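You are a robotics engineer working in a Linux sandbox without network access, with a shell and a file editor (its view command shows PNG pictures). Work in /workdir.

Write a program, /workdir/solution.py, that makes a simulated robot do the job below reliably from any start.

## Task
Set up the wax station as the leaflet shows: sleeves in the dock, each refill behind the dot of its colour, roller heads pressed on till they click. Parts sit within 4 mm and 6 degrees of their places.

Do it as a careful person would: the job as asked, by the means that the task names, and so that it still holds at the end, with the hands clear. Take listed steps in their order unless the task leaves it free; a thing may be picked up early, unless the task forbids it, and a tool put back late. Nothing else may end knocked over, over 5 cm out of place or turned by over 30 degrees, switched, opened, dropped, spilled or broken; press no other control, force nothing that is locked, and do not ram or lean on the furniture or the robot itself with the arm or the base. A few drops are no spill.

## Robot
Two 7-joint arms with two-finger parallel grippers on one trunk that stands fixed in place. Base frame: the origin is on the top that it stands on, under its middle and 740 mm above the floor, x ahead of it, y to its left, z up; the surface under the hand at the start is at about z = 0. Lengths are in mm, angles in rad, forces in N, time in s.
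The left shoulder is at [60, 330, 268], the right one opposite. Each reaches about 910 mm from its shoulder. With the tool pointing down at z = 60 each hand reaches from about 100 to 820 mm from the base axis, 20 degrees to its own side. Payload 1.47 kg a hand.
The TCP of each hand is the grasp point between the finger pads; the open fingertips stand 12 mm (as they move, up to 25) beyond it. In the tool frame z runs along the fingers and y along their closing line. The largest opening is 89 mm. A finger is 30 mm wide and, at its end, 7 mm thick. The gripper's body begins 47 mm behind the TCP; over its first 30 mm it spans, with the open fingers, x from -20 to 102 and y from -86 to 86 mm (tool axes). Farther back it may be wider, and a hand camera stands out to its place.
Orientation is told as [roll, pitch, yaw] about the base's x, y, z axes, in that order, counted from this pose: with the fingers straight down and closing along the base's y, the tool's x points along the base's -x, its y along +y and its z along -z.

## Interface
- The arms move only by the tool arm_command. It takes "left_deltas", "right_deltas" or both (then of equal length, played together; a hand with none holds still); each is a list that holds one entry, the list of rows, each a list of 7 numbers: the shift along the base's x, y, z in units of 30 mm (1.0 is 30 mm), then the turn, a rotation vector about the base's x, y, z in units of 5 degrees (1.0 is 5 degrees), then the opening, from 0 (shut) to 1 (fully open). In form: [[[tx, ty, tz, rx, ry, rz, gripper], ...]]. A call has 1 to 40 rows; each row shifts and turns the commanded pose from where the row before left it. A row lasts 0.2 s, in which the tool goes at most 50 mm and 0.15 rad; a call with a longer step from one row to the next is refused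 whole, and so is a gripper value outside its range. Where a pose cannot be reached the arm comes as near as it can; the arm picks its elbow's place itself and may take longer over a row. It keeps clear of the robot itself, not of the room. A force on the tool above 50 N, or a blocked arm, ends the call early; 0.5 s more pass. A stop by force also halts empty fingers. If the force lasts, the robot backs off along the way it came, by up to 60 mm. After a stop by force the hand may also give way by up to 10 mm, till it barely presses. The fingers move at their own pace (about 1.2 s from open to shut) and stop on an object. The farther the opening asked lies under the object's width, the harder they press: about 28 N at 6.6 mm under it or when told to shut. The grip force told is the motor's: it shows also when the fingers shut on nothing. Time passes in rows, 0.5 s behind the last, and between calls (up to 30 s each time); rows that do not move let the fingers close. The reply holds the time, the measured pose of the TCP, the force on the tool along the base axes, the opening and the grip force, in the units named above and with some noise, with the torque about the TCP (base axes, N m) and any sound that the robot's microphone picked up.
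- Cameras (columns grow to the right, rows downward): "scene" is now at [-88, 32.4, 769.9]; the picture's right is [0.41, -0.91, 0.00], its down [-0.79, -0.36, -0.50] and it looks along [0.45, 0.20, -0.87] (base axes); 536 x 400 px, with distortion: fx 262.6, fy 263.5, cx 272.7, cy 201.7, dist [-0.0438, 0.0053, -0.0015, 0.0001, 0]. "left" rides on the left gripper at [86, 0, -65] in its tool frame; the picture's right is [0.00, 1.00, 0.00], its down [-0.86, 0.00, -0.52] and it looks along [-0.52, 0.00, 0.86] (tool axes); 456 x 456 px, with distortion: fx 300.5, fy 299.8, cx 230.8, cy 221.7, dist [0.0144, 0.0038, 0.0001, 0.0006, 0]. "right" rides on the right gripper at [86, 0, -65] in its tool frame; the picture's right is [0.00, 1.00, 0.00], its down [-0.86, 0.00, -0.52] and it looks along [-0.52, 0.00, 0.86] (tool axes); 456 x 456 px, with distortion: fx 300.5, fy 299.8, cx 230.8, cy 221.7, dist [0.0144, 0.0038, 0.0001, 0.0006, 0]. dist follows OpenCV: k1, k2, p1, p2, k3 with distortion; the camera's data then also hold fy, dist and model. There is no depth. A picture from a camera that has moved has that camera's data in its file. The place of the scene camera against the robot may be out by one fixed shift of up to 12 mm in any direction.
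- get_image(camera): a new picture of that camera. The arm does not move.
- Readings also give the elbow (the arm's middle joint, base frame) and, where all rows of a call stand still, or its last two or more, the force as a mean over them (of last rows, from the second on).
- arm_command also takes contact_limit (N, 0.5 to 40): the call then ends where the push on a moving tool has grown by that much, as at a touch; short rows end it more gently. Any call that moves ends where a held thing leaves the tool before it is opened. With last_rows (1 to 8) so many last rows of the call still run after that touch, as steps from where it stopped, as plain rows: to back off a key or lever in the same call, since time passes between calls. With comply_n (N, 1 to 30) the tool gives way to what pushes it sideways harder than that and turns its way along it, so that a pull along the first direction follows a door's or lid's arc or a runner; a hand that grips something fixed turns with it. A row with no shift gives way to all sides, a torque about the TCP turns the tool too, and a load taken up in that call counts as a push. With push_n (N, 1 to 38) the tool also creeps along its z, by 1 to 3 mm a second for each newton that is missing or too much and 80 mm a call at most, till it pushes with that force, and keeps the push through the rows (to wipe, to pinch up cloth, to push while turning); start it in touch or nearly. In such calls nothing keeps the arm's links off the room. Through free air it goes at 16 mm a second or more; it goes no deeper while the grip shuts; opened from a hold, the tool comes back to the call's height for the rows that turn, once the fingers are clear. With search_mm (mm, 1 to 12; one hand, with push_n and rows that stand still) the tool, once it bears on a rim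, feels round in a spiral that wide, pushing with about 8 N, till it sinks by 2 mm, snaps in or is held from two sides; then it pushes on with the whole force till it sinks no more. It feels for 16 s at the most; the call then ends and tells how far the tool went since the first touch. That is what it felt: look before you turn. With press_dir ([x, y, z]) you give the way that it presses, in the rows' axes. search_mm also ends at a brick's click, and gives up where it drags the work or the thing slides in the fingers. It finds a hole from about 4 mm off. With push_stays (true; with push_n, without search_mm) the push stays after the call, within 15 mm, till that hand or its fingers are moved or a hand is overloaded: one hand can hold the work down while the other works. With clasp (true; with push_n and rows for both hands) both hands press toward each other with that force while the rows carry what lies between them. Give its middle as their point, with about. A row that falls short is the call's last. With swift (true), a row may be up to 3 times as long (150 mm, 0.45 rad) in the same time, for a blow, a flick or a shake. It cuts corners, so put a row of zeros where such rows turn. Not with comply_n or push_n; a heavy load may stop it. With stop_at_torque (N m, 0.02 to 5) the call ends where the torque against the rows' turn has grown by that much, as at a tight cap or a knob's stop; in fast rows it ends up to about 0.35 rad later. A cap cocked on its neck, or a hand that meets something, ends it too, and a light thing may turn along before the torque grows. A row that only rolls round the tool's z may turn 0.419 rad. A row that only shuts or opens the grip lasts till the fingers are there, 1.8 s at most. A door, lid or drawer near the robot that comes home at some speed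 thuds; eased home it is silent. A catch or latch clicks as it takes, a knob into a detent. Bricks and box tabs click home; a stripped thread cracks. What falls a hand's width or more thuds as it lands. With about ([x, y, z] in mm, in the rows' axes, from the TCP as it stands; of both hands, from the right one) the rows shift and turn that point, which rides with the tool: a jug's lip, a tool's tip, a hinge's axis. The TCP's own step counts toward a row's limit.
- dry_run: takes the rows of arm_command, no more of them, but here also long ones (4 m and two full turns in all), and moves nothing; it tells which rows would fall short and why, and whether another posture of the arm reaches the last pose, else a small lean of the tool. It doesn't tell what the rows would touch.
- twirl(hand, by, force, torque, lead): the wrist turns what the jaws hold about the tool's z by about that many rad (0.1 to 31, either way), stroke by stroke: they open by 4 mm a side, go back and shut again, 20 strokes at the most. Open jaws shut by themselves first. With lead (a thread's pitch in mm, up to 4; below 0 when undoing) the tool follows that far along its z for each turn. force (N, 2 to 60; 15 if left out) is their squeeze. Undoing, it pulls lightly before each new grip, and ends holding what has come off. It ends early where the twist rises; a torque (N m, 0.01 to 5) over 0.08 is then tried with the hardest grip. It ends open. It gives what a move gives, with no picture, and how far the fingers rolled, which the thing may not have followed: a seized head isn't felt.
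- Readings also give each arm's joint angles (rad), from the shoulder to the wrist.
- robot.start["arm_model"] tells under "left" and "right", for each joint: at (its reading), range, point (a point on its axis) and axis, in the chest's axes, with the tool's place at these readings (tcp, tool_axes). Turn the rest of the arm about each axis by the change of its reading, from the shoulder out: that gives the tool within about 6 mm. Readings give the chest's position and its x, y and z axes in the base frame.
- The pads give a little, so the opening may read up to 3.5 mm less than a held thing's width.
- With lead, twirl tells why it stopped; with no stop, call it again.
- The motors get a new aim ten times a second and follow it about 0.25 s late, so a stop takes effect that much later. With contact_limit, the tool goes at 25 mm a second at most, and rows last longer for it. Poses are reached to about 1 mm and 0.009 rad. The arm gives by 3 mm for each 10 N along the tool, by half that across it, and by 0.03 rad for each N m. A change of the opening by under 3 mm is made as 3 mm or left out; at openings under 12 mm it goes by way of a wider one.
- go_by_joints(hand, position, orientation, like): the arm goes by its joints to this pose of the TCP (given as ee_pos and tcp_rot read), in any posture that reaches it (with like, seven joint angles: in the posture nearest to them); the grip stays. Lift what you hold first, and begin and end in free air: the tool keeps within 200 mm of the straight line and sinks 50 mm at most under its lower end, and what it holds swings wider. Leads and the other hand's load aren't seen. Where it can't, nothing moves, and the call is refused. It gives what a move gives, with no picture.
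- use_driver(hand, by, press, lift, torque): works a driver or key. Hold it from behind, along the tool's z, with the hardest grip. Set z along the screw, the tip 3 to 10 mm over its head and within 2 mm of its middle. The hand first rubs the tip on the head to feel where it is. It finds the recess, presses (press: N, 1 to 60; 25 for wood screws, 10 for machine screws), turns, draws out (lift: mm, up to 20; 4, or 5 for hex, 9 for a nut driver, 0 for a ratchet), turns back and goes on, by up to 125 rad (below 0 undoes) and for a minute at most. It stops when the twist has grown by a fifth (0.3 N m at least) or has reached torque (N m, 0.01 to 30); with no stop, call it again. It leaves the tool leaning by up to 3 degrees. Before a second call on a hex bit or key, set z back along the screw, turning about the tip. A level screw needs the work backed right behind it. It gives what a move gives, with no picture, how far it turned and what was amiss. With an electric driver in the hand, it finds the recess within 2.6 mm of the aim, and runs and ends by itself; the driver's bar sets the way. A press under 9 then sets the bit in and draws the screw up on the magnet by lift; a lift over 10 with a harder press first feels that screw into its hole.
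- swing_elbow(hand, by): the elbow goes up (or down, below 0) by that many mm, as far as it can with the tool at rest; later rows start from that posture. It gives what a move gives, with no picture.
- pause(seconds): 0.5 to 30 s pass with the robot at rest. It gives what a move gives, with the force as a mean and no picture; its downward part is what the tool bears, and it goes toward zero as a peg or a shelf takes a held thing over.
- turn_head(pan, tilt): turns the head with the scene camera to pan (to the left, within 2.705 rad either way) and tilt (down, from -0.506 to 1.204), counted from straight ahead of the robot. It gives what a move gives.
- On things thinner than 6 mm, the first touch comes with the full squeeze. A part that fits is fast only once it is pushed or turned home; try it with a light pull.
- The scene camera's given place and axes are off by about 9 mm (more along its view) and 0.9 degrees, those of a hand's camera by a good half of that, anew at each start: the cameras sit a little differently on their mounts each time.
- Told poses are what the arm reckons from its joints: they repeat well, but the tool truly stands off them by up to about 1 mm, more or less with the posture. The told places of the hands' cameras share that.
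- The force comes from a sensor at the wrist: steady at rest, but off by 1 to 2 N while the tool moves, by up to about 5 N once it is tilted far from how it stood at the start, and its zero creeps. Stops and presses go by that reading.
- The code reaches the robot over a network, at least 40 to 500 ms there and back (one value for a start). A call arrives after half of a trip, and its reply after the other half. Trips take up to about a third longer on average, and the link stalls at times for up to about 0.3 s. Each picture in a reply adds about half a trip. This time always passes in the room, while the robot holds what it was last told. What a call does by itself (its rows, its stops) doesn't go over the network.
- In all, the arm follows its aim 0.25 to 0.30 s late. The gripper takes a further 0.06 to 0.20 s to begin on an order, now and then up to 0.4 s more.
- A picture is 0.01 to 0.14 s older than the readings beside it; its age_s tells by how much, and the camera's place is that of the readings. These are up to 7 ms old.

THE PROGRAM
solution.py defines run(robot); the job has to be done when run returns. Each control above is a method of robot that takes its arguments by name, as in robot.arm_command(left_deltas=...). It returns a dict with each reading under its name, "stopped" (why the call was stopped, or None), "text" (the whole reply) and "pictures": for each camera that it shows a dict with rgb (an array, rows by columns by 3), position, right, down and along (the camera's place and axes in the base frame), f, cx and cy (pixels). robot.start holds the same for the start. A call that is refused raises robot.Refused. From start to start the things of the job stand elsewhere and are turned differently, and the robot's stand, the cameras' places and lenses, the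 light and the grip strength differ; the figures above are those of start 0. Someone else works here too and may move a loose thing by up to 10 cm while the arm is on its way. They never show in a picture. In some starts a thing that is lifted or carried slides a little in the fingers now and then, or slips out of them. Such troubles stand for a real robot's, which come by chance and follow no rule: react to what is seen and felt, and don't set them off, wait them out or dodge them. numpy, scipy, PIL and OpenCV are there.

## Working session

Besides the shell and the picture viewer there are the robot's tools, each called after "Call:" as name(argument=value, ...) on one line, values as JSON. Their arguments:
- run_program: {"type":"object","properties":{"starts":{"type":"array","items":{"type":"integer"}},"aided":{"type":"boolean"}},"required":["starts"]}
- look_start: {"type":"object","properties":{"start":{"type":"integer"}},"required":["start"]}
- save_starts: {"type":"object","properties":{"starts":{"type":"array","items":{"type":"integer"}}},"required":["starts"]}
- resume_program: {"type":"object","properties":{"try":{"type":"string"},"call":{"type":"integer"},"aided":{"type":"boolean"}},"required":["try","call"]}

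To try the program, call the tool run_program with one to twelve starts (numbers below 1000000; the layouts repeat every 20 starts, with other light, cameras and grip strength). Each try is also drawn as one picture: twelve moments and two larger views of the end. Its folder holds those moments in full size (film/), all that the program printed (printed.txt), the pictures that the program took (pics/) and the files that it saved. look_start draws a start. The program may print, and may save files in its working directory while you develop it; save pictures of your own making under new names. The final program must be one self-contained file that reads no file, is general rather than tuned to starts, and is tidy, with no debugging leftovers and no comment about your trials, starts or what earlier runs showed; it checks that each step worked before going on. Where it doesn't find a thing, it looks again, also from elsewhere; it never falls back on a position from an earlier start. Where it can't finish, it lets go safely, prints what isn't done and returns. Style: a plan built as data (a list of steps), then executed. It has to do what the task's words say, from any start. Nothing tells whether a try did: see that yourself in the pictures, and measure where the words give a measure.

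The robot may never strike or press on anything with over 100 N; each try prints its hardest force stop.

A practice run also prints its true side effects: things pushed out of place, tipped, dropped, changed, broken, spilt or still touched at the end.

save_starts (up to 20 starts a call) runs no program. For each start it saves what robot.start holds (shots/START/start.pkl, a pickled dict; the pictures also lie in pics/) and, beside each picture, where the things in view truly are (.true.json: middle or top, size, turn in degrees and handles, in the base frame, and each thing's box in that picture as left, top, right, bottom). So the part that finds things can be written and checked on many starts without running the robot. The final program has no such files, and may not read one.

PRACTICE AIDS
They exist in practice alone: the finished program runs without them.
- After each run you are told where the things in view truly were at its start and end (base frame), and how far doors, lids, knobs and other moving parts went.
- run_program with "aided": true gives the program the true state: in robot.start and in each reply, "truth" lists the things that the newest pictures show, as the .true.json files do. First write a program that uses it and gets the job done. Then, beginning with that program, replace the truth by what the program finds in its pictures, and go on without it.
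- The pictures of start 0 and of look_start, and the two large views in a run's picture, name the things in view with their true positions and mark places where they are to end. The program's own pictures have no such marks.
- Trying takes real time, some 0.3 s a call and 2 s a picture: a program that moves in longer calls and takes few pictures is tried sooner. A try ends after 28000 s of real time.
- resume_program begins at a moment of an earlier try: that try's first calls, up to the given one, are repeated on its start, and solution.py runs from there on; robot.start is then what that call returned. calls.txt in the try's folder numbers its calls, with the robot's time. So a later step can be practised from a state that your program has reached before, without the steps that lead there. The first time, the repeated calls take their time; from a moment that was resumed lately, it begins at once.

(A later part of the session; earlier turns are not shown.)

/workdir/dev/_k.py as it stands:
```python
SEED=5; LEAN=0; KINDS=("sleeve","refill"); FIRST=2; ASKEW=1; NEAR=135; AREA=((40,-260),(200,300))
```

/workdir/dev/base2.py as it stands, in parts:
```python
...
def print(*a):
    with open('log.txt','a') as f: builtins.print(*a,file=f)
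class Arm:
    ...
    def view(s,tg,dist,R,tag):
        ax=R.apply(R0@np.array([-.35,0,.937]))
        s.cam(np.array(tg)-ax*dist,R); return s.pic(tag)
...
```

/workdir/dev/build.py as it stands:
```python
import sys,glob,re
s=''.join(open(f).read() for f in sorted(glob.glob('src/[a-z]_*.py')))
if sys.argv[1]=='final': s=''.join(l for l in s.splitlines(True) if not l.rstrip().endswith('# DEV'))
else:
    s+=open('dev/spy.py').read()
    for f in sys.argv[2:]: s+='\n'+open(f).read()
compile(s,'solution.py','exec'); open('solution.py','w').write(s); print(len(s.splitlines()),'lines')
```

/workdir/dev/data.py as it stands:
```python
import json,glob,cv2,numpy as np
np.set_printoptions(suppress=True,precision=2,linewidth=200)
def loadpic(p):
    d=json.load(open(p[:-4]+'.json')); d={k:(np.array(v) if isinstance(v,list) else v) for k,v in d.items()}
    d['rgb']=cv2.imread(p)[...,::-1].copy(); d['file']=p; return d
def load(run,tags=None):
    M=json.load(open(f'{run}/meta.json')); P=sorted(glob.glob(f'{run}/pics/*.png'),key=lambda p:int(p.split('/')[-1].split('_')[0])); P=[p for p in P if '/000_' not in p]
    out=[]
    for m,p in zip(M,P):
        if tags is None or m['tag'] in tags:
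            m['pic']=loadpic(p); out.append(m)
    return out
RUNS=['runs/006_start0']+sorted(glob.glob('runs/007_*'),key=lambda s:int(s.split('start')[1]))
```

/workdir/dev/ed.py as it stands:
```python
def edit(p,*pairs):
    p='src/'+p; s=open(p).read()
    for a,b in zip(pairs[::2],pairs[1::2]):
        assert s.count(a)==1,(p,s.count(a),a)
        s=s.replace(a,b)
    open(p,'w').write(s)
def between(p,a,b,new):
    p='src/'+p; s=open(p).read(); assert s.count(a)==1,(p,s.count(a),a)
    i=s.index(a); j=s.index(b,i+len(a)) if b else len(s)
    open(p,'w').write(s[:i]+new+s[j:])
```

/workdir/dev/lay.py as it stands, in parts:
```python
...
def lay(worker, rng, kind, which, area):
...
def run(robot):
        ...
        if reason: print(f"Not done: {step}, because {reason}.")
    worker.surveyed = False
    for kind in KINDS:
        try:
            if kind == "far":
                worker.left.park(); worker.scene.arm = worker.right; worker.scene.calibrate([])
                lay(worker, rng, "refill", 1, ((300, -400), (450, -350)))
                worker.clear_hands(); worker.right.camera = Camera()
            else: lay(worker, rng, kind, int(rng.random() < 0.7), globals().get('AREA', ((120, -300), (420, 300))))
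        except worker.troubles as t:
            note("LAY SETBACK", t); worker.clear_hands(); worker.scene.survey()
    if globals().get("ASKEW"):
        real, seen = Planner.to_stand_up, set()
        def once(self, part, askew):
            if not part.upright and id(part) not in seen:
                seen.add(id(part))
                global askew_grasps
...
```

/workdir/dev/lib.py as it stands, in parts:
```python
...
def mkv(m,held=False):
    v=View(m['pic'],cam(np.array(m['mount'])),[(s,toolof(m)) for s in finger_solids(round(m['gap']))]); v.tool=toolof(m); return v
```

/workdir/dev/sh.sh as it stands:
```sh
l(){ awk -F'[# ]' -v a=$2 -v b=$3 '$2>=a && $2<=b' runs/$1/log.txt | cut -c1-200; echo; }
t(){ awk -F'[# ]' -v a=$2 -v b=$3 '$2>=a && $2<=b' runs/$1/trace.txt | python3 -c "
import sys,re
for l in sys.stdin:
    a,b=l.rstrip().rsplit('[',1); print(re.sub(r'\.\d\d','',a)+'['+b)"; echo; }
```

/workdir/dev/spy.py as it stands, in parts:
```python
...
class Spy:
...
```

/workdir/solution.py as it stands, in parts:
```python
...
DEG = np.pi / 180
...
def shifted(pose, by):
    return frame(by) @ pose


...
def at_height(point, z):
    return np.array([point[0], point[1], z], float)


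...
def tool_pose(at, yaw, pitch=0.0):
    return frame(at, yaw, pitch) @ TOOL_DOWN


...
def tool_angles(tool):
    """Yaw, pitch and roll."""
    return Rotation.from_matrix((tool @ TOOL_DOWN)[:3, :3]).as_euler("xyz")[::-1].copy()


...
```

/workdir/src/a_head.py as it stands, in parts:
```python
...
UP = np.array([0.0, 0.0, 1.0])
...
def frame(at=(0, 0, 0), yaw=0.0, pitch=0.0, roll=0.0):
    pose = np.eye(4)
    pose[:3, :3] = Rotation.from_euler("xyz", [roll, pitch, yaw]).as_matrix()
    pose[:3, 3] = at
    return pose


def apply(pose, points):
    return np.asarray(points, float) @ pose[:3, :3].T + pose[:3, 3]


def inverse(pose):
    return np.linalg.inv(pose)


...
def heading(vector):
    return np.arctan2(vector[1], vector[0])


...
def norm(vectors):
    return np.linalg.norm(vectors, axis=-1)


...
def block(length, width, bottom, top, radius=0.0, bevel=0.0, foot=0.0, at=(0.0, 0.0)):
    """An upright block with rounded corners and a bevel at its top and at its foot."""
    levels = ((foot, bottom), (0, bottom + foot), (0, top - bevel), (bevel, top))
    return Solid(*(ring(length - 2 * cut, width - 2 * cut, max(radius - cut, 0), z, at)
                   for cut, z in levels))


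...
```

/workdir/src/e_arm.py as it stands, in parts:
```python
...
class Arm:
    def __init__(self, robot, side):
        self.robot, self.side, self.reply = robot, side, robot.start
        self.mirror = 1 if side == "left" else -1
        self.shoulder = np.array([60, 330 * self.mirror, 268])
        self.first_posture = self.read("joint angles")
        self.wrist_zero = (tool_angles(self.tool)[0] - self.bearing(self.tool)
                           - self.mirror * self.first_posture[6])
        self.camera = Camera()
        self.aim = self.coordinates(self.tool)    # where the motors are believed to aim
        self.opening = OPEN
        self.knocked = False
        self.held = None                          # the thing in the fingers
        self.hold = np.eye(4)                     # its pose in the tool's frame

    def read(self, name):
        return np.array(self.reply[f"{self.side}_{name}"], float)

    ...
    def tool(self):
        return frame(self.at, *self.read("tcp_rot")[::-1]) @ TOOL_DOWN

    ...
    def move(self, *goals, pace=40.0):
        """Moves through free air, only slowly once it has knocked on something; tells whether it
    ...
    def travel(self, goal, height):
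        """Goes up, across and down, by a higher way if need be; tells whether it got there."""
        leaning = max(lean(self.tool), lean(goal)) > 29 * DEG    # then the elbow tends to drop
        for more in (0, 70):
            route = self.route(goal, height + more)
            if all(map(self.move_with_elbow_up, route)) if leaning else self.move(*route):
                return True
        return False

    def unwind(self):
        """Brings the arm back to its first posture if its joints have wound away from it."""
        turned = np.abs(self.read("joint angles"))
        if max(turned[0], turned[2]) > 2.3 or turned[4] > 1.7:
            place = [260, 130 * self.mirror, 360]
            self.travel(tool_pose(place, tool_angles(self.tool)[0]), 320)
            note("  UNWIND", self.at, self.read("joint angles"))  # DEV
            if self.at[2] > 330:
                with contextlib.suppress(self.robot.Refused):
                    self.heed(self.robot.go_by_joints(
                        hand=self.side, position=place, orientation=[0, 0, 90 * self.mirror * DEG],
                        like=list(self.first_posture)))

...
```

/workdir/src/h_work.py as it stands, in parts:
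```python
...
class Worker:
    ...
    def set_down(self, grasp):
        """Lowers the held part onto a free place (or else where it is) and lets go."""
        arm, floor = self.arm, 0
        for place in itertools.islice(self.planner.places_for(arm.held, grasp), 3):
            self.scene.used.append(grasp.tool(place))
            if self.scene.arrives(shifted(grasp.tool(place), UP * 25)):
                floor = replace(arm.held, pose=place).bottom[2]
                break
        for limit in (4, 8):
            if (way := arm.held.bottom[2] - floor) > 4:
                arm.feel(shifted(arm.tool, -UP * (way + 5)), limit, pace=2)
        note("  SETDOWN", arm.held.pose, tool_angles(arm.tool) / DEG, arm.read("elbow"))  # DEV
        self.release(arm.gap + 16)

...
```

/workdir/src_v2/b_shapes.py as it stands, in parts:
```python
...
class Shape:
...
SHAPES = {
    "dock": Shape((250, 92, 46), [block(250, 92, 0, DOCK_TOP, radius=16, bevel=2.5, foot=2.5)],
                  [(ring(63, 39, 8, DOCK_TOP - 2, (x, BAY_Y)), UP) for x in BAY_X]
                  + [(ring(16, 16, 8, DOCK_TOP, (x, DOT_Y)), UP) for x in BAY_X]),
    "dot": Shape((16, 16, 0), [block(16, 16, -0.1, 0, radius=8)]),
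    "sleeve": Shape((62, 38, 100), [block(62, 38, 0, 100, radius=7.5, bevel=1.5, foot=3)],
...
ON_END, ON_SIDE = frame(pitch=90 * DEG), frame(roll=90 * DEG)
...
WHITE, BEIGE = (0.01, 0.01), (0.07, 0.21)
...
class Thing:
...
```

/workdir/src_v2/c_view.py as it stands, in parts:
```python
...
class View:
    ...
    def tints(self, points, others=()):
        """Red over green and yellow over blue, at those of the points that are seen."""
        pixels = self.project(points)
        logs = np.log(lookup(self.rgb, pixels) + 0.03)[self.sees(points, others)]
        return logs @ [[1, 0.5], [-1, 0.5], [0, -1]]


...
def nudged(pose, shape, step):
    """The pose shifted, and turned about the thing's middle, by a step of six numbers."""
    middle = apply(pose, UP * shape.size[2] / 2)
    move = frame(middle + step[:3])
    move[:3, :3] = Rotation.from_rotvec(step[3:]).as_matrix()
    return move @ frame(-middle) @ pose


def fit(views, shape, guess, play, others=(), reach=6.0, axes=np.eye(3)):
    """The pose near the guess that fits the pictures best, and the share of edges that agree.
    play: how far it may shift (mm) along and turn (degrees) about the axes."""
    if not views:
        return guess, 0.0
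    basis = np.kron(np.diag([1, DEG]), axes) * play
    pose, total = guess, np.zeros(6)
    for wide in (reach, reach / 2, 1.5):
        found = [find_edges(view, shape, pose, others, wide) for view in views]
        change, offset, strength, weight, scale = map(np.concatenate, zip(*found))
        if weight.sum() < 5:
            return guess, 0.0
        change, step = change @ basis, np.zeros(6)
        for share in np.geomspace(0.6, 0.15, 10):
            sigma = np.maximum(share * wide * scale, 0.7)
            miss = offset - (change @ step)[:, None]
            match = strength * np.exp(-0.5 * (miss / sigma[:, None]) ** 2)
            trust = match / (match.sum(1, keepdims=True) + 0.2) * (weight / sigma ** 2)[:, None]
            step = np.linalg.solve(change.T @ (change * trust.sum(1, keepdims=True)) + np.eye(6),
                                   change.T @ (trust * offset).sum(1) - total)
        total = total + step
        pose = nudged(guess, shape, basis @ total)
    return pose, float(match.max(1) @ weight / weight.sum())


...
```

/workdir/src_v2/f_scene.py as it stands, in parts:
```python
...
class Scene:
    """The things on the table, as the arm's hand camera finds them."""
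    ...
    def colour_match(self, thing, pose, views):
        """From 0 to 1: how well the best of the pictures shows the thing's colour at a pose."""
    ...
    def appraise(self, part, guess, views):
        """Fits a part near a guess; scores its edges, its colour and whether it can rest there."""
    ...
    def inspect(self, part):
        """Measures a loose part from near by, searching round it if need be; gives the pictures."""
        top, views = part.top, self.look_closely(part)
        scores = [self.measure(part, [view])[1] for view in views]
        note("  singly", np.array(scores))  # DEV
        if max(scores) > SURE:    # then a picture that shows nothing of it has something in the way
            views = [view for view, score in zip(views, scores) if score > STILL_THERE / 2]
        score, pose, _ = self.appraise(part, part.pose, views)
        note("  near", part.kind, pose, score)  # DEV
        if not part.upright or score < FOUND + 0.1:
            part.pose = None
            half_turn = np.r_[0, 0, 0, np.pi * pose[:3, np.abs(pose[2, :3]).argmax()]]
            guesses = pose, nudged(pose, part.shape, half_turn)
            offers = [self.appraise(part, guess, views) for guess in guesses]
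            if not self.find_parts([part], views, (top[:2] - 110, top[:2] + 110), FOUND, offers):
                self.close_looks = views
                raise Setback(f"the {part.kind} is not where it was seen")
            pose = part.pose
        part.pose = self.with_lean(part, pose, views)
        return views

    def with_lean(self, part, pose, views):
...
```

View /workdir/pics/a.png

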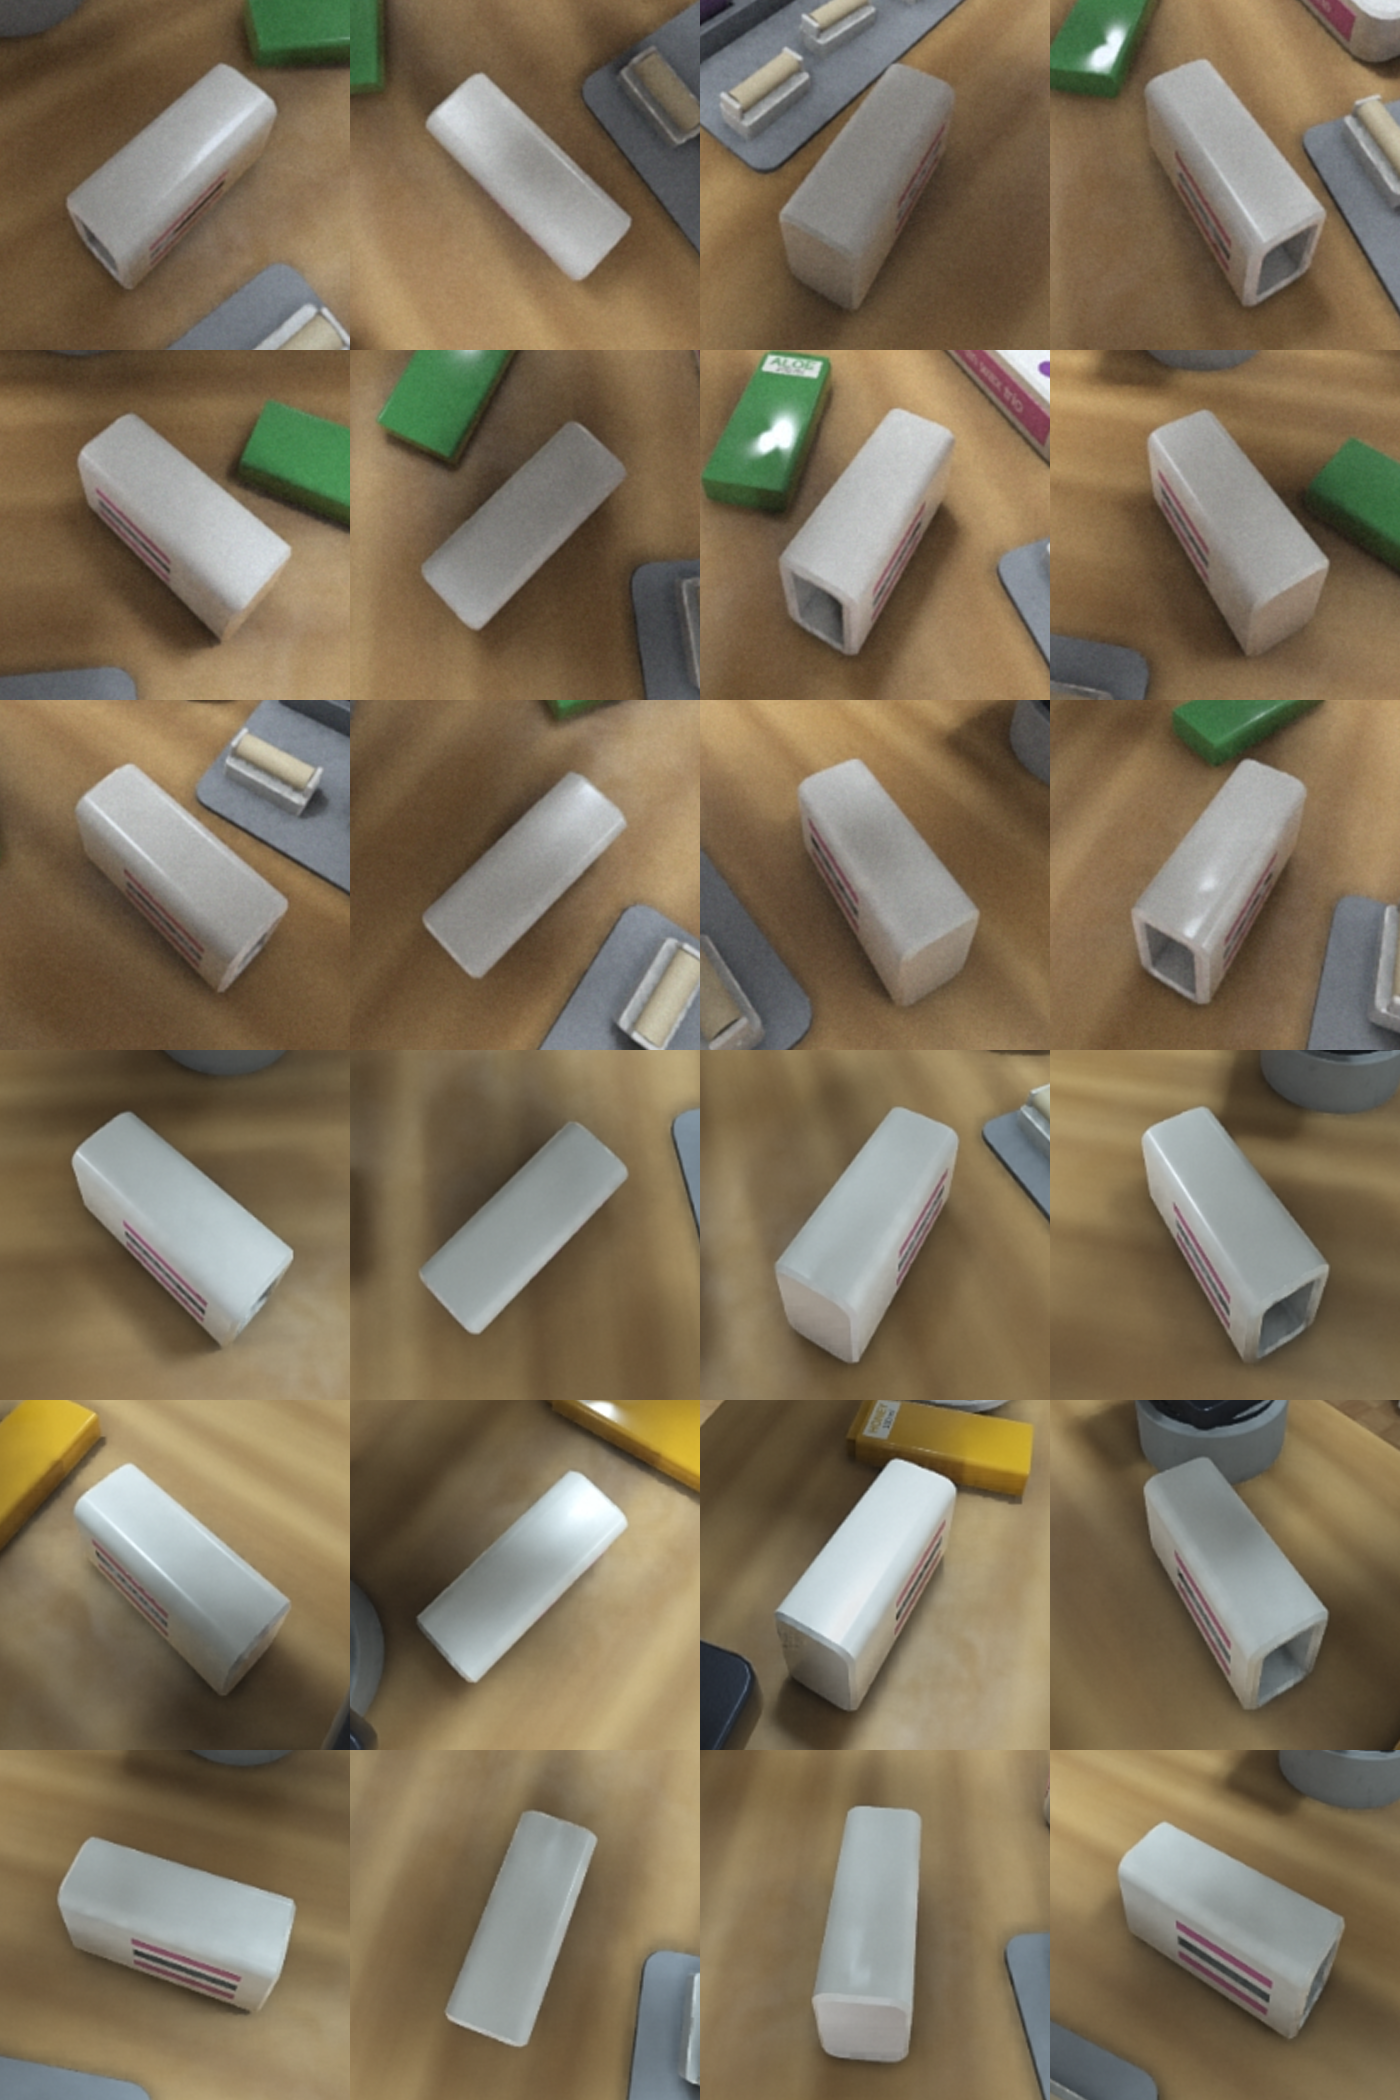

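```bash
cd /workdir && cat > dev/t26.py <<'E'
exec(open('dev/lib.py').read()); exec(open('dev/spy.py').read())
import re
class R: start=pickle.load(open('shots/0/start.pkl','rb'))
def cases(pat='runs/0*'):
    for run in sorted(glob.glob(pat)):
        if not glob.glob(run+'/pics/*.png') or not glob.glob(run+'/log.txt'): continue
        T=open(run+'/log.txt').read().splitlines(); near={l.split()[0] for l in T if ' near ' in l}
        L=[l for l in T if re.search(r'found (sleeve|refill) <.* t(8[5-9]|9[0-5])>',l) and l.split()[0] in near]
        if not L: continue
        M=load(run,('look_closely',))
        for l in L:
            n=int(l.split()[0][1:]); ms=[m for m in M if m['n']<=n][-4:]; kind=l.split()[2]
            o=np.array(re.search(r'<(\S+) (\S+) (\S+)',l).groups(),float)
            ts=[t for m in ms for t in m['truth'] if t['name'].endswith(kind) and t.get('tilt',0)>60]
            if not ts: continue
            c=np.array(min(ts,key=lambda t:abs(norm(o-t['centre'])-SHAPES[kind].size[2]/2))['centre']); a=heading(c-o)
            turn=ON_END if o[2]>SHAPES[kind].size[1]/2+9 else ON_SIDE
            yield run,n,kind,[mkv(m) for m in ms],frame(o,a-heading(turn[:,2]))@turn
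def flip(pose,shape): return nudged(pose,shape,np.r_[0,0,0,np.pi*pose[:3,np.abs(pose[2,:3]).argmax()]])
if __name__=='__main__':
  for run,n,kind,views,pose in cases():
    sh=SHAPES[kind]; S=Scene(Arm(R,'left')); out=[]
    for g in (pose,flip(pose,sh)):
        p,s=fit(views,sh,g,(6,6,3,0,0,6)); p,s=fit(views,sh,p,(6,6,3,0,0,6))
        tiny=block(1,1,50,51)
        hole=Shape(sh.size,[tiny],sh.marks[:1] if kind=='sleeve' else sh.marks)
        out+=[s,S.colour_match(Thing(kind,WHITE),p,views) if kind=='sleeve' else 1,fit(views,hole,p,(.5,.5,.5,0,0,.1),reach=2)[1]]
    print(run[5:],n,kind,round(pose[2,3]),'edges %.2f %.2f colour %.2f %.2f marks %.2f %.2f'%tuple(out[i] for i in (0,3,1,4,2,5)),flush=True)
E
python3 dev/t26.py
```

```text
045_start146 154 sleeve 19 edges 0.82 0.69 colour 0.97 0.97 marks 0.51 0.59
045_start146 257 sleeve 20 edges 0.78 0.67 colour 0.97 0.97 marks 0.52 0.29
045_start146 354 refill 10 edges 0.56 0.43 colour 1.00 1.00 marks 0.71 0.15
045_start146 378 refill 10 edges 0.63 0.50 colour 1.00 1.00 marks 0.74 0.20
045_start146 403 refill 11 edges 0.68 0.54 colour 1.00 1.00 marks 0.70 0.16
045_start147 149 sleeve 32 edges 0.74 0.67 colour 1.00 1.00 marks 0.71 0.25
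045_start147 270 refill 12 edges 0.60 0.44 colour 1.00 1.00 marks 0.70 0.16
045_start147 325 sleeve 32 edges 0.66 0.65 colour 1.00 1.00 marks 0.30 0.68
045_start147 350 sleeve 32 edges 0.81 0.73 colour 1.00 1.00 marks 0.00 0.42
045_start147 374 sleeve 31 edges 0.80 0.80 colour 1.00 1.00 marks 0.30 0.63
045_start147 398 sleeve 32 edges 0.82 0.75 colour 1.00 1.00 marks 0.68 0.29
045_start147 422 sleeve 32 edges 0.70 0.67 colour 1.00 1.00 marks 0.71 0.23
045_start147 465 sleeve 33 edges 0.65 0.61 colour 1.00 1.00 marks 0.64 0.26
045_start147 497 sleeve 32 edges 0.69 0.66 colour 1.00 1.00 marks 0.61 0.26
045_start147 595 refill 12 edges 0.60 0.45 colour 1.00 1.00 marks 0.70 0.17
045_start147 626 refill 12 edges 0.60 0.45 colour 1.00 1.00 marks 0.68 0.16
045_start147 658 refill 11 edges 0.58 0.44 colour 1.00 1.00 marks 0.67 0.13
045_start147 690 refill 11 edges 0.59 0.43 colour 1.00 1.00 marks 0.69 0.13
045_start147 722 refill 12 edges 0.59 0.45 colour 1.00 1.00 marks 0.71 0.19
045_start147 765 refill 12 edges 0.60 0.47 colour 1.00 1.00 marks 0.70 0.18
045_start148 148 sleeve 19 edges 0.83 0.70 colour 1.00 1.00 marks 0.72 0.63
045_start148 240 refill 24 edges 0.75 0.52 colour 1.00 1.00 marks 0.67 0.37
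045_start148 279 sleeve 20 edges 0.83 0.71 colour 1.00 1.00 marks 0.67 0.57
045_start148 399 refill 25 edges 0.79 0.57 colour 1.00 1.00 marks 0.65 0.43
045_start148 426 refill 24 edges 0.71 0.50 colour 1.00 1.00 marks 0.54 0.42
045_start150 150 sleeve 20 edges 0.83 0.70 colour 1.00 1.00 marks 0.51 0.59
045_start150 244 refill 11 edges 0.66 0.54 colour 1.00 1.00 marks 0.51 0.20
045_start150 288 sleeve 20 edges 0.84 0.70 colour 1.00 1.00 marks 0.51 0.59
045_start150 314 sleeve 20 edges 0.82 0.70 colour 0.99 0.99 marks 0.47 0.52
045_start150 439 refill 12 edges 0.66 0.51 colour 1.00 1.00 marks 0.72 0.24
045_start150 501 refill 11 edges 0.67 0.54 colour 1.00 1.00 marks 0.72 0.25
045_start150 542 refill 12 edges 0.66 0.53 colour 1.00 1.00 marks 0.71 0.24
045_start150 594 refill 12 edges 0.67 0.55 colour 1.00 1.00 marks 0.52 0.28
045_start150 646 refill 12 edges 0.67 0.54 colour 1.00 1.00 marks 0.72 0.26
045_start150 698 refill 12 edges 0.67 0.54 colour 1.00 1.00 marks 0.71 0.24
045_start150 750 refill 12 edges 0.67 0.52 colour 1.00 1.00 marks 0.72 0.27
045_start150 791 refill 11 edges 0.68 0.55 colour 1.00 1.00 marks 0.72 0.24
045_start151 148 sleeve 32 edges 0.87 0.83 colour 0.98 0.98 marks 0.66 0.24
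045_start151 247 sleeve 31 edges 0.87 0.79 colour 0.96 0.96 marks 0.70 0.45
045_start151 273 sleeve 31 edges 0.86 0.77 colour 0.98 0.98 marks 0.00 0.30
045_start151 297 sleeve 32 edges 0.85 0.83 colour 0.99 0.99 marks 0.24 0.68
045_start151 321 sleeve 31 edges 0.89 0.78 colour 0.97 0.97 marks 0.57 0.29
045_start151 347 sleeve 32 edges 0.84 0.83 colour 0.99 0.99 marks 0.65 0.26
045_start151 419 refill 13 edges 0.68 0.49 colour 1.00 1.00 marks 0.73 0.21
045_start151 471 refill 12 edges 0.58 0.47 colour 1.00 1.00 marks 0.73 0.16
045_start151 519 refill 12 edges 0.53 0.46 colour 1.00 1.00 marks 0.60 0.18
045_start151 563 refill 12 edges 0.70 0.50 colour 1.00 1.00 marks 0.72 0.16
045_start151 588 refill 12 edges 0.44 0.42 colour 1.00 1.00 marks 0.37 0.18
045_start151 638 refill 12 edges 0.43 0.40 colour 1.00 1.00 marks 0.34 0.15
045_start151 692 refill 13 edges 0.69 0.49 colour 1.00 1.00 marks 0.72 0.14
045_start151 716 refill 12 edges 0.62 0.52 colour 1.00 1.00 marks 0.83 0.21
045_start151 763 refill 12 edges 0.63 0.52 colour 1.00 1.00 marks 0.82 0.19
045_start151 807 refill 13 edges 0.69 0.48 colour 1.00 1.00 marks 0.72 0.16
045_start151 832 refill 11 edges 0.44 0.41 colour 1.00 1.00 marks 0.40 0.16
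045_start151 880 refill 13 edges 0.44 0.40 colour 1.00 1.00 marks 0.38 0.18
045_start151 924 refill 13 edges 0.67 0.47 colour 1.00 1.00 marks 0.71 0.15
045_start151 949 refill 12 edges 0.40 0.38 colour 1.00 1.00 marks 0.30 0.16
045_start151 997 refill 12 edges 0.42 0.39 colour 1.00 1.00 marks 0.32 0.20
045_start151 1043 refill 12 edges 0.68 0.48 colour 1.00 1.00 marks 0.71 0.15
045_start151 1068 refill 12 edges 0.44 0.41 colour 1.00 1.00 marks 0.44 0.15
045_start151 1116 refill 12 edges 0.43 0.41 colour 1.00 1.00 marks 0.33 0.17
045_start151 1160 refill 13 edges 0.69 0.48 colour 1.00 1.00 marks 0.73 0.18
045_start151 1185 refill 12 edges 0.50 0.43 colour 1.00 1.00 marks 0.56 0.18
045_start151 1233 refill 12 edges 0.46 0.42 colour 1.00 1.00 marks 0.47 0.19
045_start151 1277 refill 13 edges 0.69 0.50 colour 1.00 1.00 marks 0.72 0.15
045_start151 1302 refill 12 edges 0.46 0.42 colour 1.00 1.00 marks 0.41 0.16
045_start151 1350 refill 12 edges 0.44 0.41 colour 1.00 1.00 marks 0.42 0.18
045_start152 223 refill 11 edges 0.53 0.40 colour 1.00 1.00 marks 0.71 0.12
045_start152 263 refill 11 edges 0.57 0.43 colour 1.00 1.00 marks 0.72 0.12
045_start152 291 refill 12 edges 0.61 0.52 colour 1.00 1.00 marks 0.75 0.20
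```

```bash
cd /workdir && python3 - <<'E'
exec(open('dev/ed.py').read())
edit('c_view.py','''def fit(views, shape,''','''def both_ways(pose, shape):
    """The pose, and the pose after a half turn on the face that the thing rests on."""
    axis = pose[:3, np.abs(pose[2, :3]).argmax()]
    return pose, nudged(pose, shape, np.r_[0, 0, 0, np.pi * axis])


def stripe_ends(views, pose):
    """How red the pictures are where the stripes of a sleeve in this pose end, near its opening."""
    def ends(side):
        return apply(pose, list(itertools.product((-13, 13), [19 * side], (71, 76, 81))))

    sides = [np.sign(apply(inverse(pose), view.eye)[1]) for view in views]
    reds = np.concatenate([view.tints(ends(side))[:, 0] for view, side in zip(views, sides)])
    return reds.sum() / max(len(reds), 1)


def fit(views, shape,''')
edit('f_scene.py','''            half_turn = np.r_[0, 0, 0, np.pi * pose[:3, np.abs(pose[2, :3]).argmax()]]
            guesses = pose, nudged(pose, part.shape, half_turn)
            offers = [self.appraise(part, guess, views) for guess in guesses]
''','''            offers = [self.appraise(part, guess, views) for guess in both_ways(pose, part.shape)]
''','''            pose = part.pose
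        part.pose = self.with_lean''','''            pose = part.pose
            if part.kind == "sleeve":    # its outline hardly tells its ends apart
                pose = max(both_ways(pose, part.shape), key=lambda way: stripe_ends(views, way))
        part.pose = self.with_lean''')
E
cat > dev/t27.py <<'E'
__name__='x'; exec(open('dev/t26.py').read())
for run,n,kind,views,pose in cases():
    if kind=='sleeve':
        pose=fit(views,SHAPES[kind],pose,(6,6,3,0,0,6))[0]
        print(run[5:],n,round(pose[2,3]),np.array([stripe_ends(views,p) for p in both_ways(pose,SHAPES[kind])]))
E
python3 dev/t27.py; . dev/sh.sh; t 045_start150 472 490 | cut -c1-110; grep -n "^ *\(438\|465\|466\)\b" runs/045_start150/calls.txt | cut -c1-400
```

```text
#473 885.3 left 9 {} [58 -109 217] [-0 -14 48] [-0 -0 0] 88 [63 255 555] [1.23 0.08 0.43 1.96 -0.19 1.32 -0.55
#474 886.2 left 12 {} [58 -109 217] [-0 -14 48] [-0 -0 0] 88 [63 255 555] [1.23 0.08 0.43 1.96 -0.19 1.32 -0.5
#476 889.7 left 13 {} [310 215 333] [0 25 90] [-0 -0 0] 88 [-66 505 472] [0.83 -0.96 -0.48 2.48 -0.01 1.34 -1.
#478 892.1 left 8 {} [309 405 333] [-0 25 90] [-0 -0 0] 88 [-97 516 437] [0.71 -1.08 -0.80 2.29 -0.26 1.66 -1.
#480 894.6 left 8 {} [310 594 333] [0 24 89] [-0 -0 0] 88 [-58 540 442] [0.85 -1.01 -1.14 1.81 -0.47 1.89 -1.7
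#482 926.6 left 6 {} [209 537 293] [0 15 70] [-0 -0 0] 88 [-148 506 387] [0.56 -1.27 -0.86 2.25 -0.60 1.98 -1.
#484 929.3 left 9 {} [210 347 294] [0 15 70] [-1 -0 0] 88 [-155 494 392] [0.56 -1.30 -0.50 2.59 -0.22 1.79 -1.
#486 932.0 left 9 {} [210 157 293] [0 15 69] [-0 -0 -0] 88 [-86 495 468] [0.81 -1.01 -0.14 2.63 0.13 1.42 -1.2
#488 934.6 left 8 {} [210 -32 293] [0 15 69] [-1 -0 0] 88 [9 389 555] [0.94 -0.44 0.12 2.33 0.28 1.10 -0.99]
#490 937.0 left 8 {} [210 -221 293] [0 15 70] [-0 -0 0] 88 [100 240 549] [0.99 0.16 0.28 1.73 0.14 1.05 -0.72]

438:438 866.5 s arm_command
465:465 878.5 s arm_command
466:466 879.3 s arm_commandTraceback (most recent call last):
  File "/workdir/dev/t27.py", line 1, in <module>
    __name__='x'; exec(open('dev/t26.py').read())
                  ~~~~^^^^^^^^^^^^^^^^^^^^^^^^^^^
  File "<string>", line 1, in <module>
  File "<string>", line 3, in <module>
  File "src/h_work.py", line 10, in <module>
    @dataclass
     ^^^^^^^^^
    return wrap(cls)
    return _process_class(cls, init, repr, eq, order, unsafe_hash,
                          frozen, match_args, kw_only, slots,
                          weakref_slot)
    and _is_type(type, cls, dataclasses, dataclasses.KW_ONLY,
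        ~~~~~~~~^^^^^^^^^^^^^^^^^^^^^^^^^^^^^^^^^^^^^^^^^^^^^
                 _is_kw_only))):
                 ^^^^^^^^^^^^
    ns = sys.modules.get(cls.__module__).__dict__
         ^^^^^^^^^^^^^^^^^^^^^^^^^^^^^^^^^^^^^^^^
AttributeError: 'NoneType' object has no attribute '__dict__'. Did you mean: '__dir__'?
```

```bash
cd /workdir && sed -i "1s/.*/exec(open('dev\/t26.py').read().split('if __name__')[0])/" dev/t27.py && python3 dev/t27.py; cat > dev/_x.py <<'E'
def run(robot):
    robot = Spy(robot)
    def say(r): print([l for l in r["text"].split("\n") if not l.startswith(("left_w", "left_f", "right", "chest", "head", "left_el", "left_t"))])
    say(robot.start)
    for d in ((0, 0, 1), (1, 0, 0), (0, 1, 0), (1, 1, 0), (1, -1, 0), (0, -1, 0), (.3, 1, 0)):
        print(d, robot.dry_run(left_deltas=[[[*d, 0, 0, 0, 1]] * 3])["text"][:500])
    say(robot.arm_command(left_deltas=[[[0, 0, 1, 0, 0, 0, 1]] * 3 + [[1, 0, 0, 0, 0, 0, 1]] * 3]))
    say(robot.arm_command(left_deltas=[[[0, 1, 0, 0, 0, 0, 1]] * 3]))
    say(robot.swing_elbow(hand="left", by=-50))
    say(robot.arm_command(left_deltas=[[[1, 0, 0, 0, 0, 0, 1]] * 3]))
E
python3 dev/build.py dev dev/_x.py && python3 -c "import solution" && echo ok
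```

```text
045_start146 154 19 [ 0.48 -0.04]
045_start146 257 20 [ 0.46 -0.06]
045_start147 149 32 [0.22 0.12]
045_start147 325 32 [0.15 0.22]
045_start147 350 32 [0.22 0.13]
045_start147 374 31 [0.14 0.25]
045_start147 398 32 [0.22 0.11]
045_start147 422 32 [0.21 0.11]
045_start147 465 33 [0.18 0.1 ]
045_start147 497 32 [0.22 0.13]
045_start148 148 19 [ 0.5  -0.03]
045_start148 279 20 [ 0.44 -0.03]
045_start150 150 20 [ 0.51 -0.02]
045_start150 288 20 [ 0.46 -0.03]
045_start150 314 19 [ 0.49 -0.02]
045_start151 148 32 [0.17 0.02]
045_start151 247 31 [0.17 0.04]
045_start151 273 31 [0.2  0.01]
045_start151 297 31 [0.03 0.19]
045_start151 321 31 [0.18 0.06]
045_start151 347 31 [0.19 0.03]
1636 lines
ok
```

Call:
resume_program(try="045_start150", call=438, aided=true)

```text
start 150: the program ran to its end; ended at 872 s after 11 calls; force stops 0; side effects: none; picture: runs/046_start150/film.png
truly, at the start (base frame, mm): wax heater dock middle [381.0, 188.0, 23.0], turned -86.0 degrees; heater sleeve middle [313.0, 569.0, 56.0], turned -94.0 degrees; honey wax refill middle [360.0, -90.0, 66.0], turned -90.0 degrees; heater sleeve middle [327.0, 491.0, 56.0], turned -166.0 degrees; aloe wax refill middle [360.0, -162.0, 66.0], turned -90.0 degrees; heater sleeve middle [296.0, 406.0, 56.0], turned -130.0 degrees; berry wax refill middle [360.0, -18.0, 66.0], turned -90.0 degrees; roller head middle [280.0, -10.0, 21.0], turned -90.0 degrees; roller head middle [280.0, -90.0, 21.0], turned -90.0 degrees; roller head middle [295.0, -189.0, 21.0], turned -179.0 degrees; wax station leaflet middle [561.0, 188.0, 133.0], turned -91.0 degrees; wax refill board middle [320.0, -90.0, 15.0], turned -90.0 degrees; heater sleeve board middle [307.0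, 482.0, 3.0], turned -94.0 degrees
truly, at the end (base frame, mm): wax heater dock middle [381.0, 188.0, 23.0], turned -86.0 degrees; honey wax refill middle [385.0, 266.0, 88.0], turned -85.0 degrees; heater sleeve middle [384.0, 266.0, 68.0], turned 95.0 degrees; heater sleeve middle [390.0, 189.0, 68.0], turned 94.0 degrees; berry wax refill middle [94.0, -83.0, 12.0], turned -111.0 degrees; roller head middle [280.0, -10.0, 21.0], turned -90.0 degrees; wax refill board middle [320.0, -90.0, 15.0], turned -90.0 degrees
['time: 866.5', 'left_ee_pos: [58.9, -109.6, 217.2]', 'left_joint angles: [1.23, 0.08, 0.435, 1.962, -0.19, 1.325, -0.552]', 'left hand out of reach, approached as far as the arm can: row 1 (row 1: the arm would meet the other arm; short by 33.0 mm and 0.0 rad)', "left joints allow a turn about the tool's z of: [0.175, 0.0]"]
(0, 0, 1) left hand would fall short: row 1, 2, 3 (row 1: the arm would meet the other arm; short by 30.0 mm and 0.0 rad; no clear posture reaches the last pose from here; it does with the tool turned by [-0.175, -0.192, -0.07] rad about the base axes)
(1, 0, 0) left hand would fall short: row 1, 2, 3 (row 1: the arm would meet the other arm; short by 30.0 mm and 0.0 rad; no clear posture reaches the last pose from here; it does with the tool turned by [-0.262, -0.017, -0.052] rad about the base axes)
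(0, 1, 0) every row is in reach
(1, 1, 0) every row is in reach
(1, -1, 0) left hand would fall short: row 1, 2, 3 (row 1: the arm would meet the other arm; short by 42.0 mm and 0.0 rad; no clear posture reaches the last pose from here)
(0, -1, 0) left hand would fall short: row 1, 2, 3 (row 1: the arm would meet the other arm; short by 30.0 mm and 0.0 rad; no clear posture reaches the last pose from here)
(0.3, 1, 0) every row is in reach
['time: 868.2', 'left_ee_pos: [58.9, -109.6, 217.1]', 'left_joint angles: [1.23, 0.08, 0.435, 1.962, -0.19, 1.325, -0.552]', 'left hand out of reach, approached as far as the arm can: row 1 (row 1: the arm would meet the other arm; short by 30.0 mm and 0.0 rad)', "left joints allow a turn about the tool's z of: [0.175, 0.0]"]
['time: 869.4', 'left_ee_pos: [59.3, -19.2, 216.9]', 'left_joint angles: [1.312, -0.239, 0.333, 2.29, -0.084, 1.283, -0.625]', "left joints allow a turn about the tool's z of: [0.698, 0.0]"]
['time: 871.1', 'left_ee_pos: [58.9, -19.2, 216.6]', 'left_joint angles: [0.346, -0.635, 1.136, 2.272, 0.367, 1.358, -1.052]']
['time: 872.4', 'left_ee_pos: [149.0, -19.3, 217.2]', 'left_joint angles: [0.197, -0.546, 1.093, 2.286, 0.262, 1.267, -1.19]', "left joints allow a turn about the tool's z of: [2.094, -2.793]"]
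```

```bash
cd /workdir && python3 - <<'E'
exec(open('dev/ed.py').read())
edit('e_arm.py','''        self.first_posture = self.read''','''        self.home = np.array([260, 130 * self.mirror, 360])    # there it is clear of everything
        self.first_posture = self.read''',
'''                return True
        return False

    def unwind''','''                return True
            if "would meet" in self.reply["text"]:    # up against the robot, it can only back away
                way = at_height(self.home - self.at, 0)
                self.move(shifted(self.tool, way * 30 / max(norm(way), 30)))
        return False

    def unwind''',
'''            place = [260, 130 * self.mirror, 360]
            self.travel(tool_pose(place, tool_angles(self.tool)[0]), 320)''','''            self.travel(tool_pose(self.home, tool_angles(self.tool)[0]), 320)''',
'''                        hand=self.side, position=place, orientation=[0, 0, 90 * self.mirror * DEG],
                        like=list(self.first_posture)))''','''                        hand=self.side, position=self.home.tolist(), like=list(self.first_posture),
                        orientation=[0, 0, 90 * self.mirror * DEG]))''')
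E
python3 dev/build.py final; awk 'length>100' solution.py; . dev/sh.sh; t 045_start147 516 531 | cut -c1-140; l 045_start152 223 242 | cut -c1-170; l 045_start146 354 381 | cut -c1-170;  l 043_start145 395 411 | cut -c1-170
```

```text
1555 lines
#517 1010.3 left 13 {} [194 -130 216] [0 -35 100] [-0 0 -0] 38 [141 136 478] [1.10 0.62 0.33 1.25 -0.18 1.92 0.02]
#520 1012.0 left 2 {} [194 -129 215] [0 -35 100] [-0 0 -0] 38 [141 136 478] [1.10 0.62 0.33 1.25 -0.18 1.92 0.02]
#521 1013.1 left 2 {} [194 -129 250] [0 -35 100] [-0 0 -0] 38 [139 135 479] [1.11 0.61 0.33 1.16 -0.18 2.01 0.02]
#522 1014.8 left 5 {} [196 -105 249] [0 -12 90] [-0 0 -0] 38 [94 248 551] [0.95 0.13 0.37 1.80 -0.10 1.44 -0.22]
#523 1016.5 left 5 {} [197 -82 249] [0 9 80] [-0 0 -0] 38 [33 339 563] [0.91 -0.25 0.28 2.27 0.20 0.97 -0.65]
#524 1018.2 left 5 {} [198 -57 249] [-0 32 69] [-0 0 -0] 38 [23 404 554] [1.09 -0.46 -0.02 2.57 0.62 0.74 -1.26]
#525 1019.9 left 5 {} [199 -33 249] [-0 55 59] [-0 0 -0] 38 [46 430 548] [1.24 -0.50 -0.40 2.67 1.02 0.87 -1.91]
#526 1021.0 left 2 {} [199 -33 214] [-0 55 59] [-0 0 -0] 38 [57 411 554] [1.27 -0.43 -0.43 2.70 1.10 0.83 -2.05]
#527 1022.5 left 4 {} [199 -33 106] [-0 55 59] [-0 1 6] 38 [93 304 563] [1.33 -0.04 -0.52 2.69 1.49 0.90 -2.54]
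#528 1023.5 left 17 {'contact_limit': 4} [199 -34 106] [-0 55 59] [-0 -0 2] 38 [93 305 562] [1.33 -0.05 -0.52 2.69 1.49 0.89 -2.53]
#529 1024.9 left 17 {'contact_limit': 8} [199 -34 107] [-0 55 59] [0 -0 1] 38 [92 306 563] [1.33 -0.05 -0.51 2.69 1.48 0.88 -2.53]
#530 1026.2 left 1 {} [199 -33 106] [0 55 60] [-0 0 0] 54 [92 306 563] [1.33 -0.05 -0.51 2.69 1.47 0.88 -2.52]
#531 1027.9 left 5 {} [220 1 134] [0 55 60] [-1 0 0] 54 [81 354 563] [1.23 -0.21 -0.56 2.73 1.24 0.90 -2.40]

#223   singly [0.44 0.63 0.58 0.60]
#223   near refill <191.7 77.0 10.8 y-166.0 t90>(err -0.4 0.2 -1.2 y0.0) 0.48
#223 found refill <191.7 76.9 10.9 y-166.0 t90>(err -0.4 0.2 -1.1 y0.0) 0.49
#223   lean refill <191.7 77.1 11.0 y-165.7 t91>(err -0.6 0.3 -1.5 y0.3) 0.54 -0.00
#234   STANDUP left refill <191.7 76.9 10.9 y-166.0 t90>(err -0.4 0.2 -1.1 y0.0) 72 True [75.00 0.00 0.00]
#236   hover refill <191.8 77.2 9.9 y-166.1 t90>(err -0.1 0.5 -2.1 y-0.1) 0.71
#236   grasp refill <191.7 76.9 10.5 y-166.1 t90>(err -0.3 0.2 -1.5 y-0.1) 72 88 9.22 [35.50 -19.70 27.00]
#240   gripped refill 51.20 -3.60 0.24
#241     ! ['stopped in row 7 (left hand): the held thing left the tool; the commanded pose is now the measured one'] [182.30 116.20 130.00] 19.60
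#241 SETBACK refill in bay 1 it slipped out of the fingers

#354   singly [0.52 0.64 0.55 0.67]
#354   near refill <252.0 90.9 10.1 y-172.4 t90>(err 0.4 0.4 -1.9 y-0.4) 0.50
#354 found refill <252.0 90.8 10.1 y-172.4 t90>(err 0.4 0.3 -1.9 y-0.4) 0.50
#354   lean refill <252.1 90.9 10.2 y-172.4 t90>(err 0.4 0.4 -1.8 y-0.4) 0.57 0.01
#357   STANDUP left refill <252.0 90.8 10.1 y-172.4 t90>(err 0.4 0.3 -1.9 y-0.4) 72 True [120.00 0.00 0.00]
#359   hover refill <251.9 91.1 10.3 y-172.4 t90>(err 0.2 0.6 -1.7 y-0.4) 0.56
#359   grasp refill <252.0 91.0 10.3 y-172.4 t90>(err 0.3 0.5 -1.7 y-0.4) 72 88 9.27 [37.54 15.47 27.00]
#363   gripped refill 51.20 0.95 0.31
#368   SETDOWN <159.2 -49.5 10.6 y147.7 t90> [80.10 -0.23 0.17] [113.00 276.00 556.00]
#378   singly [0.25 0.24 0.26 0.27]
#378   near refill <159.8 -50.2 9.6 y149.2 t90>(err 5.5 -1.4 -2.3 y-19.8) 0.21
#378 found refill <174.0 -55.4 10.2 y169.2 t90>(err 0.9 0.5 -1.8 y0.2) 0.57
#378   lean refill <174.2 -55.2 10.7 y169.5 t91>(err 0.8 0.8 -2.1 y0.5) 0.63 -0.00
#381   STANDUP left refill <174.0 -55.4 10.2 y169.2 t90>(err 0.9 0.5 -1.8 y0.2) 49 False [79.17 0.00 -0.00]

#397   singly [0.62 0.81 0.69 0.60]
#397   near head <171.9 -41.8 25.2 y-50.3 t90>(err 0.3 -0.0 -0.8 y29.7) 0.57
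#397 found head <171.9 -41.8 25.3 y-45.2 t90>(err 0.3 -0.0 -0.8 y34.8) 0.57
#397   lean head <171.9 -41.8 25.3 y-49.2 t90>(err 0.3 -0.0 -0.8 y30.8) 0.64 0.00
#400   STANDUP left head <171.9 -41.8 25.3 y-45.2 t90>(err 0.3 -0.0 -0.8 y34.8) 40 True [75.00 0.00 0.00]
#402   hover head <171.7 -41.9 25.4 y-46.0 t90>(err 0.3 -0.1 -0.7 y34.0) 0.67
#402   grasp head <171.8 -41.8 25.3 y-45.8 t90>(err 0.3 0.0 -0.8 y34.2) 40 56 5.04 [9.51 -4.45 12.82]
#406   gripped head 29.10 0.61 0.52
#410     ! ['heard: thud', 'stopped in row 12 (left hand): the held thing left the tool; the commanded pose is now the measured one'] [194.00 -1.30 241.90] 0.00
#410 SETBACK head in bay 3 it slipped out of the fingers
```

```bash
cd /workdir && python3 - <<'E'
exec(open('dev/ed.py').read())
edit('h_work.py','shifted(grasp.tool(place), UP * 25)','shifted(grasp.tool(place), UP * 35)')
s=open('dev/lay.py').read()
s=s.replace("int(rng.random() < 0.7)","globals().get('WHICH', {}).get(kind, int(rng.random() < 0.7))")
open('dev/lay.py','w').write(s)
E
echo 'SEED=5; LEAN=0; KINDS=("sleeve","refill"); FIRST=2; WHICH=dict(sleeve=0); NEAR=135; AREA=((60,-260),(200,100))' > dev/_k.py; python3 dev/build.py dev dev/_k.py dev/lay.py && python3 -c "import solution" && echo ok
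```

```text
1713 lines
ok
```

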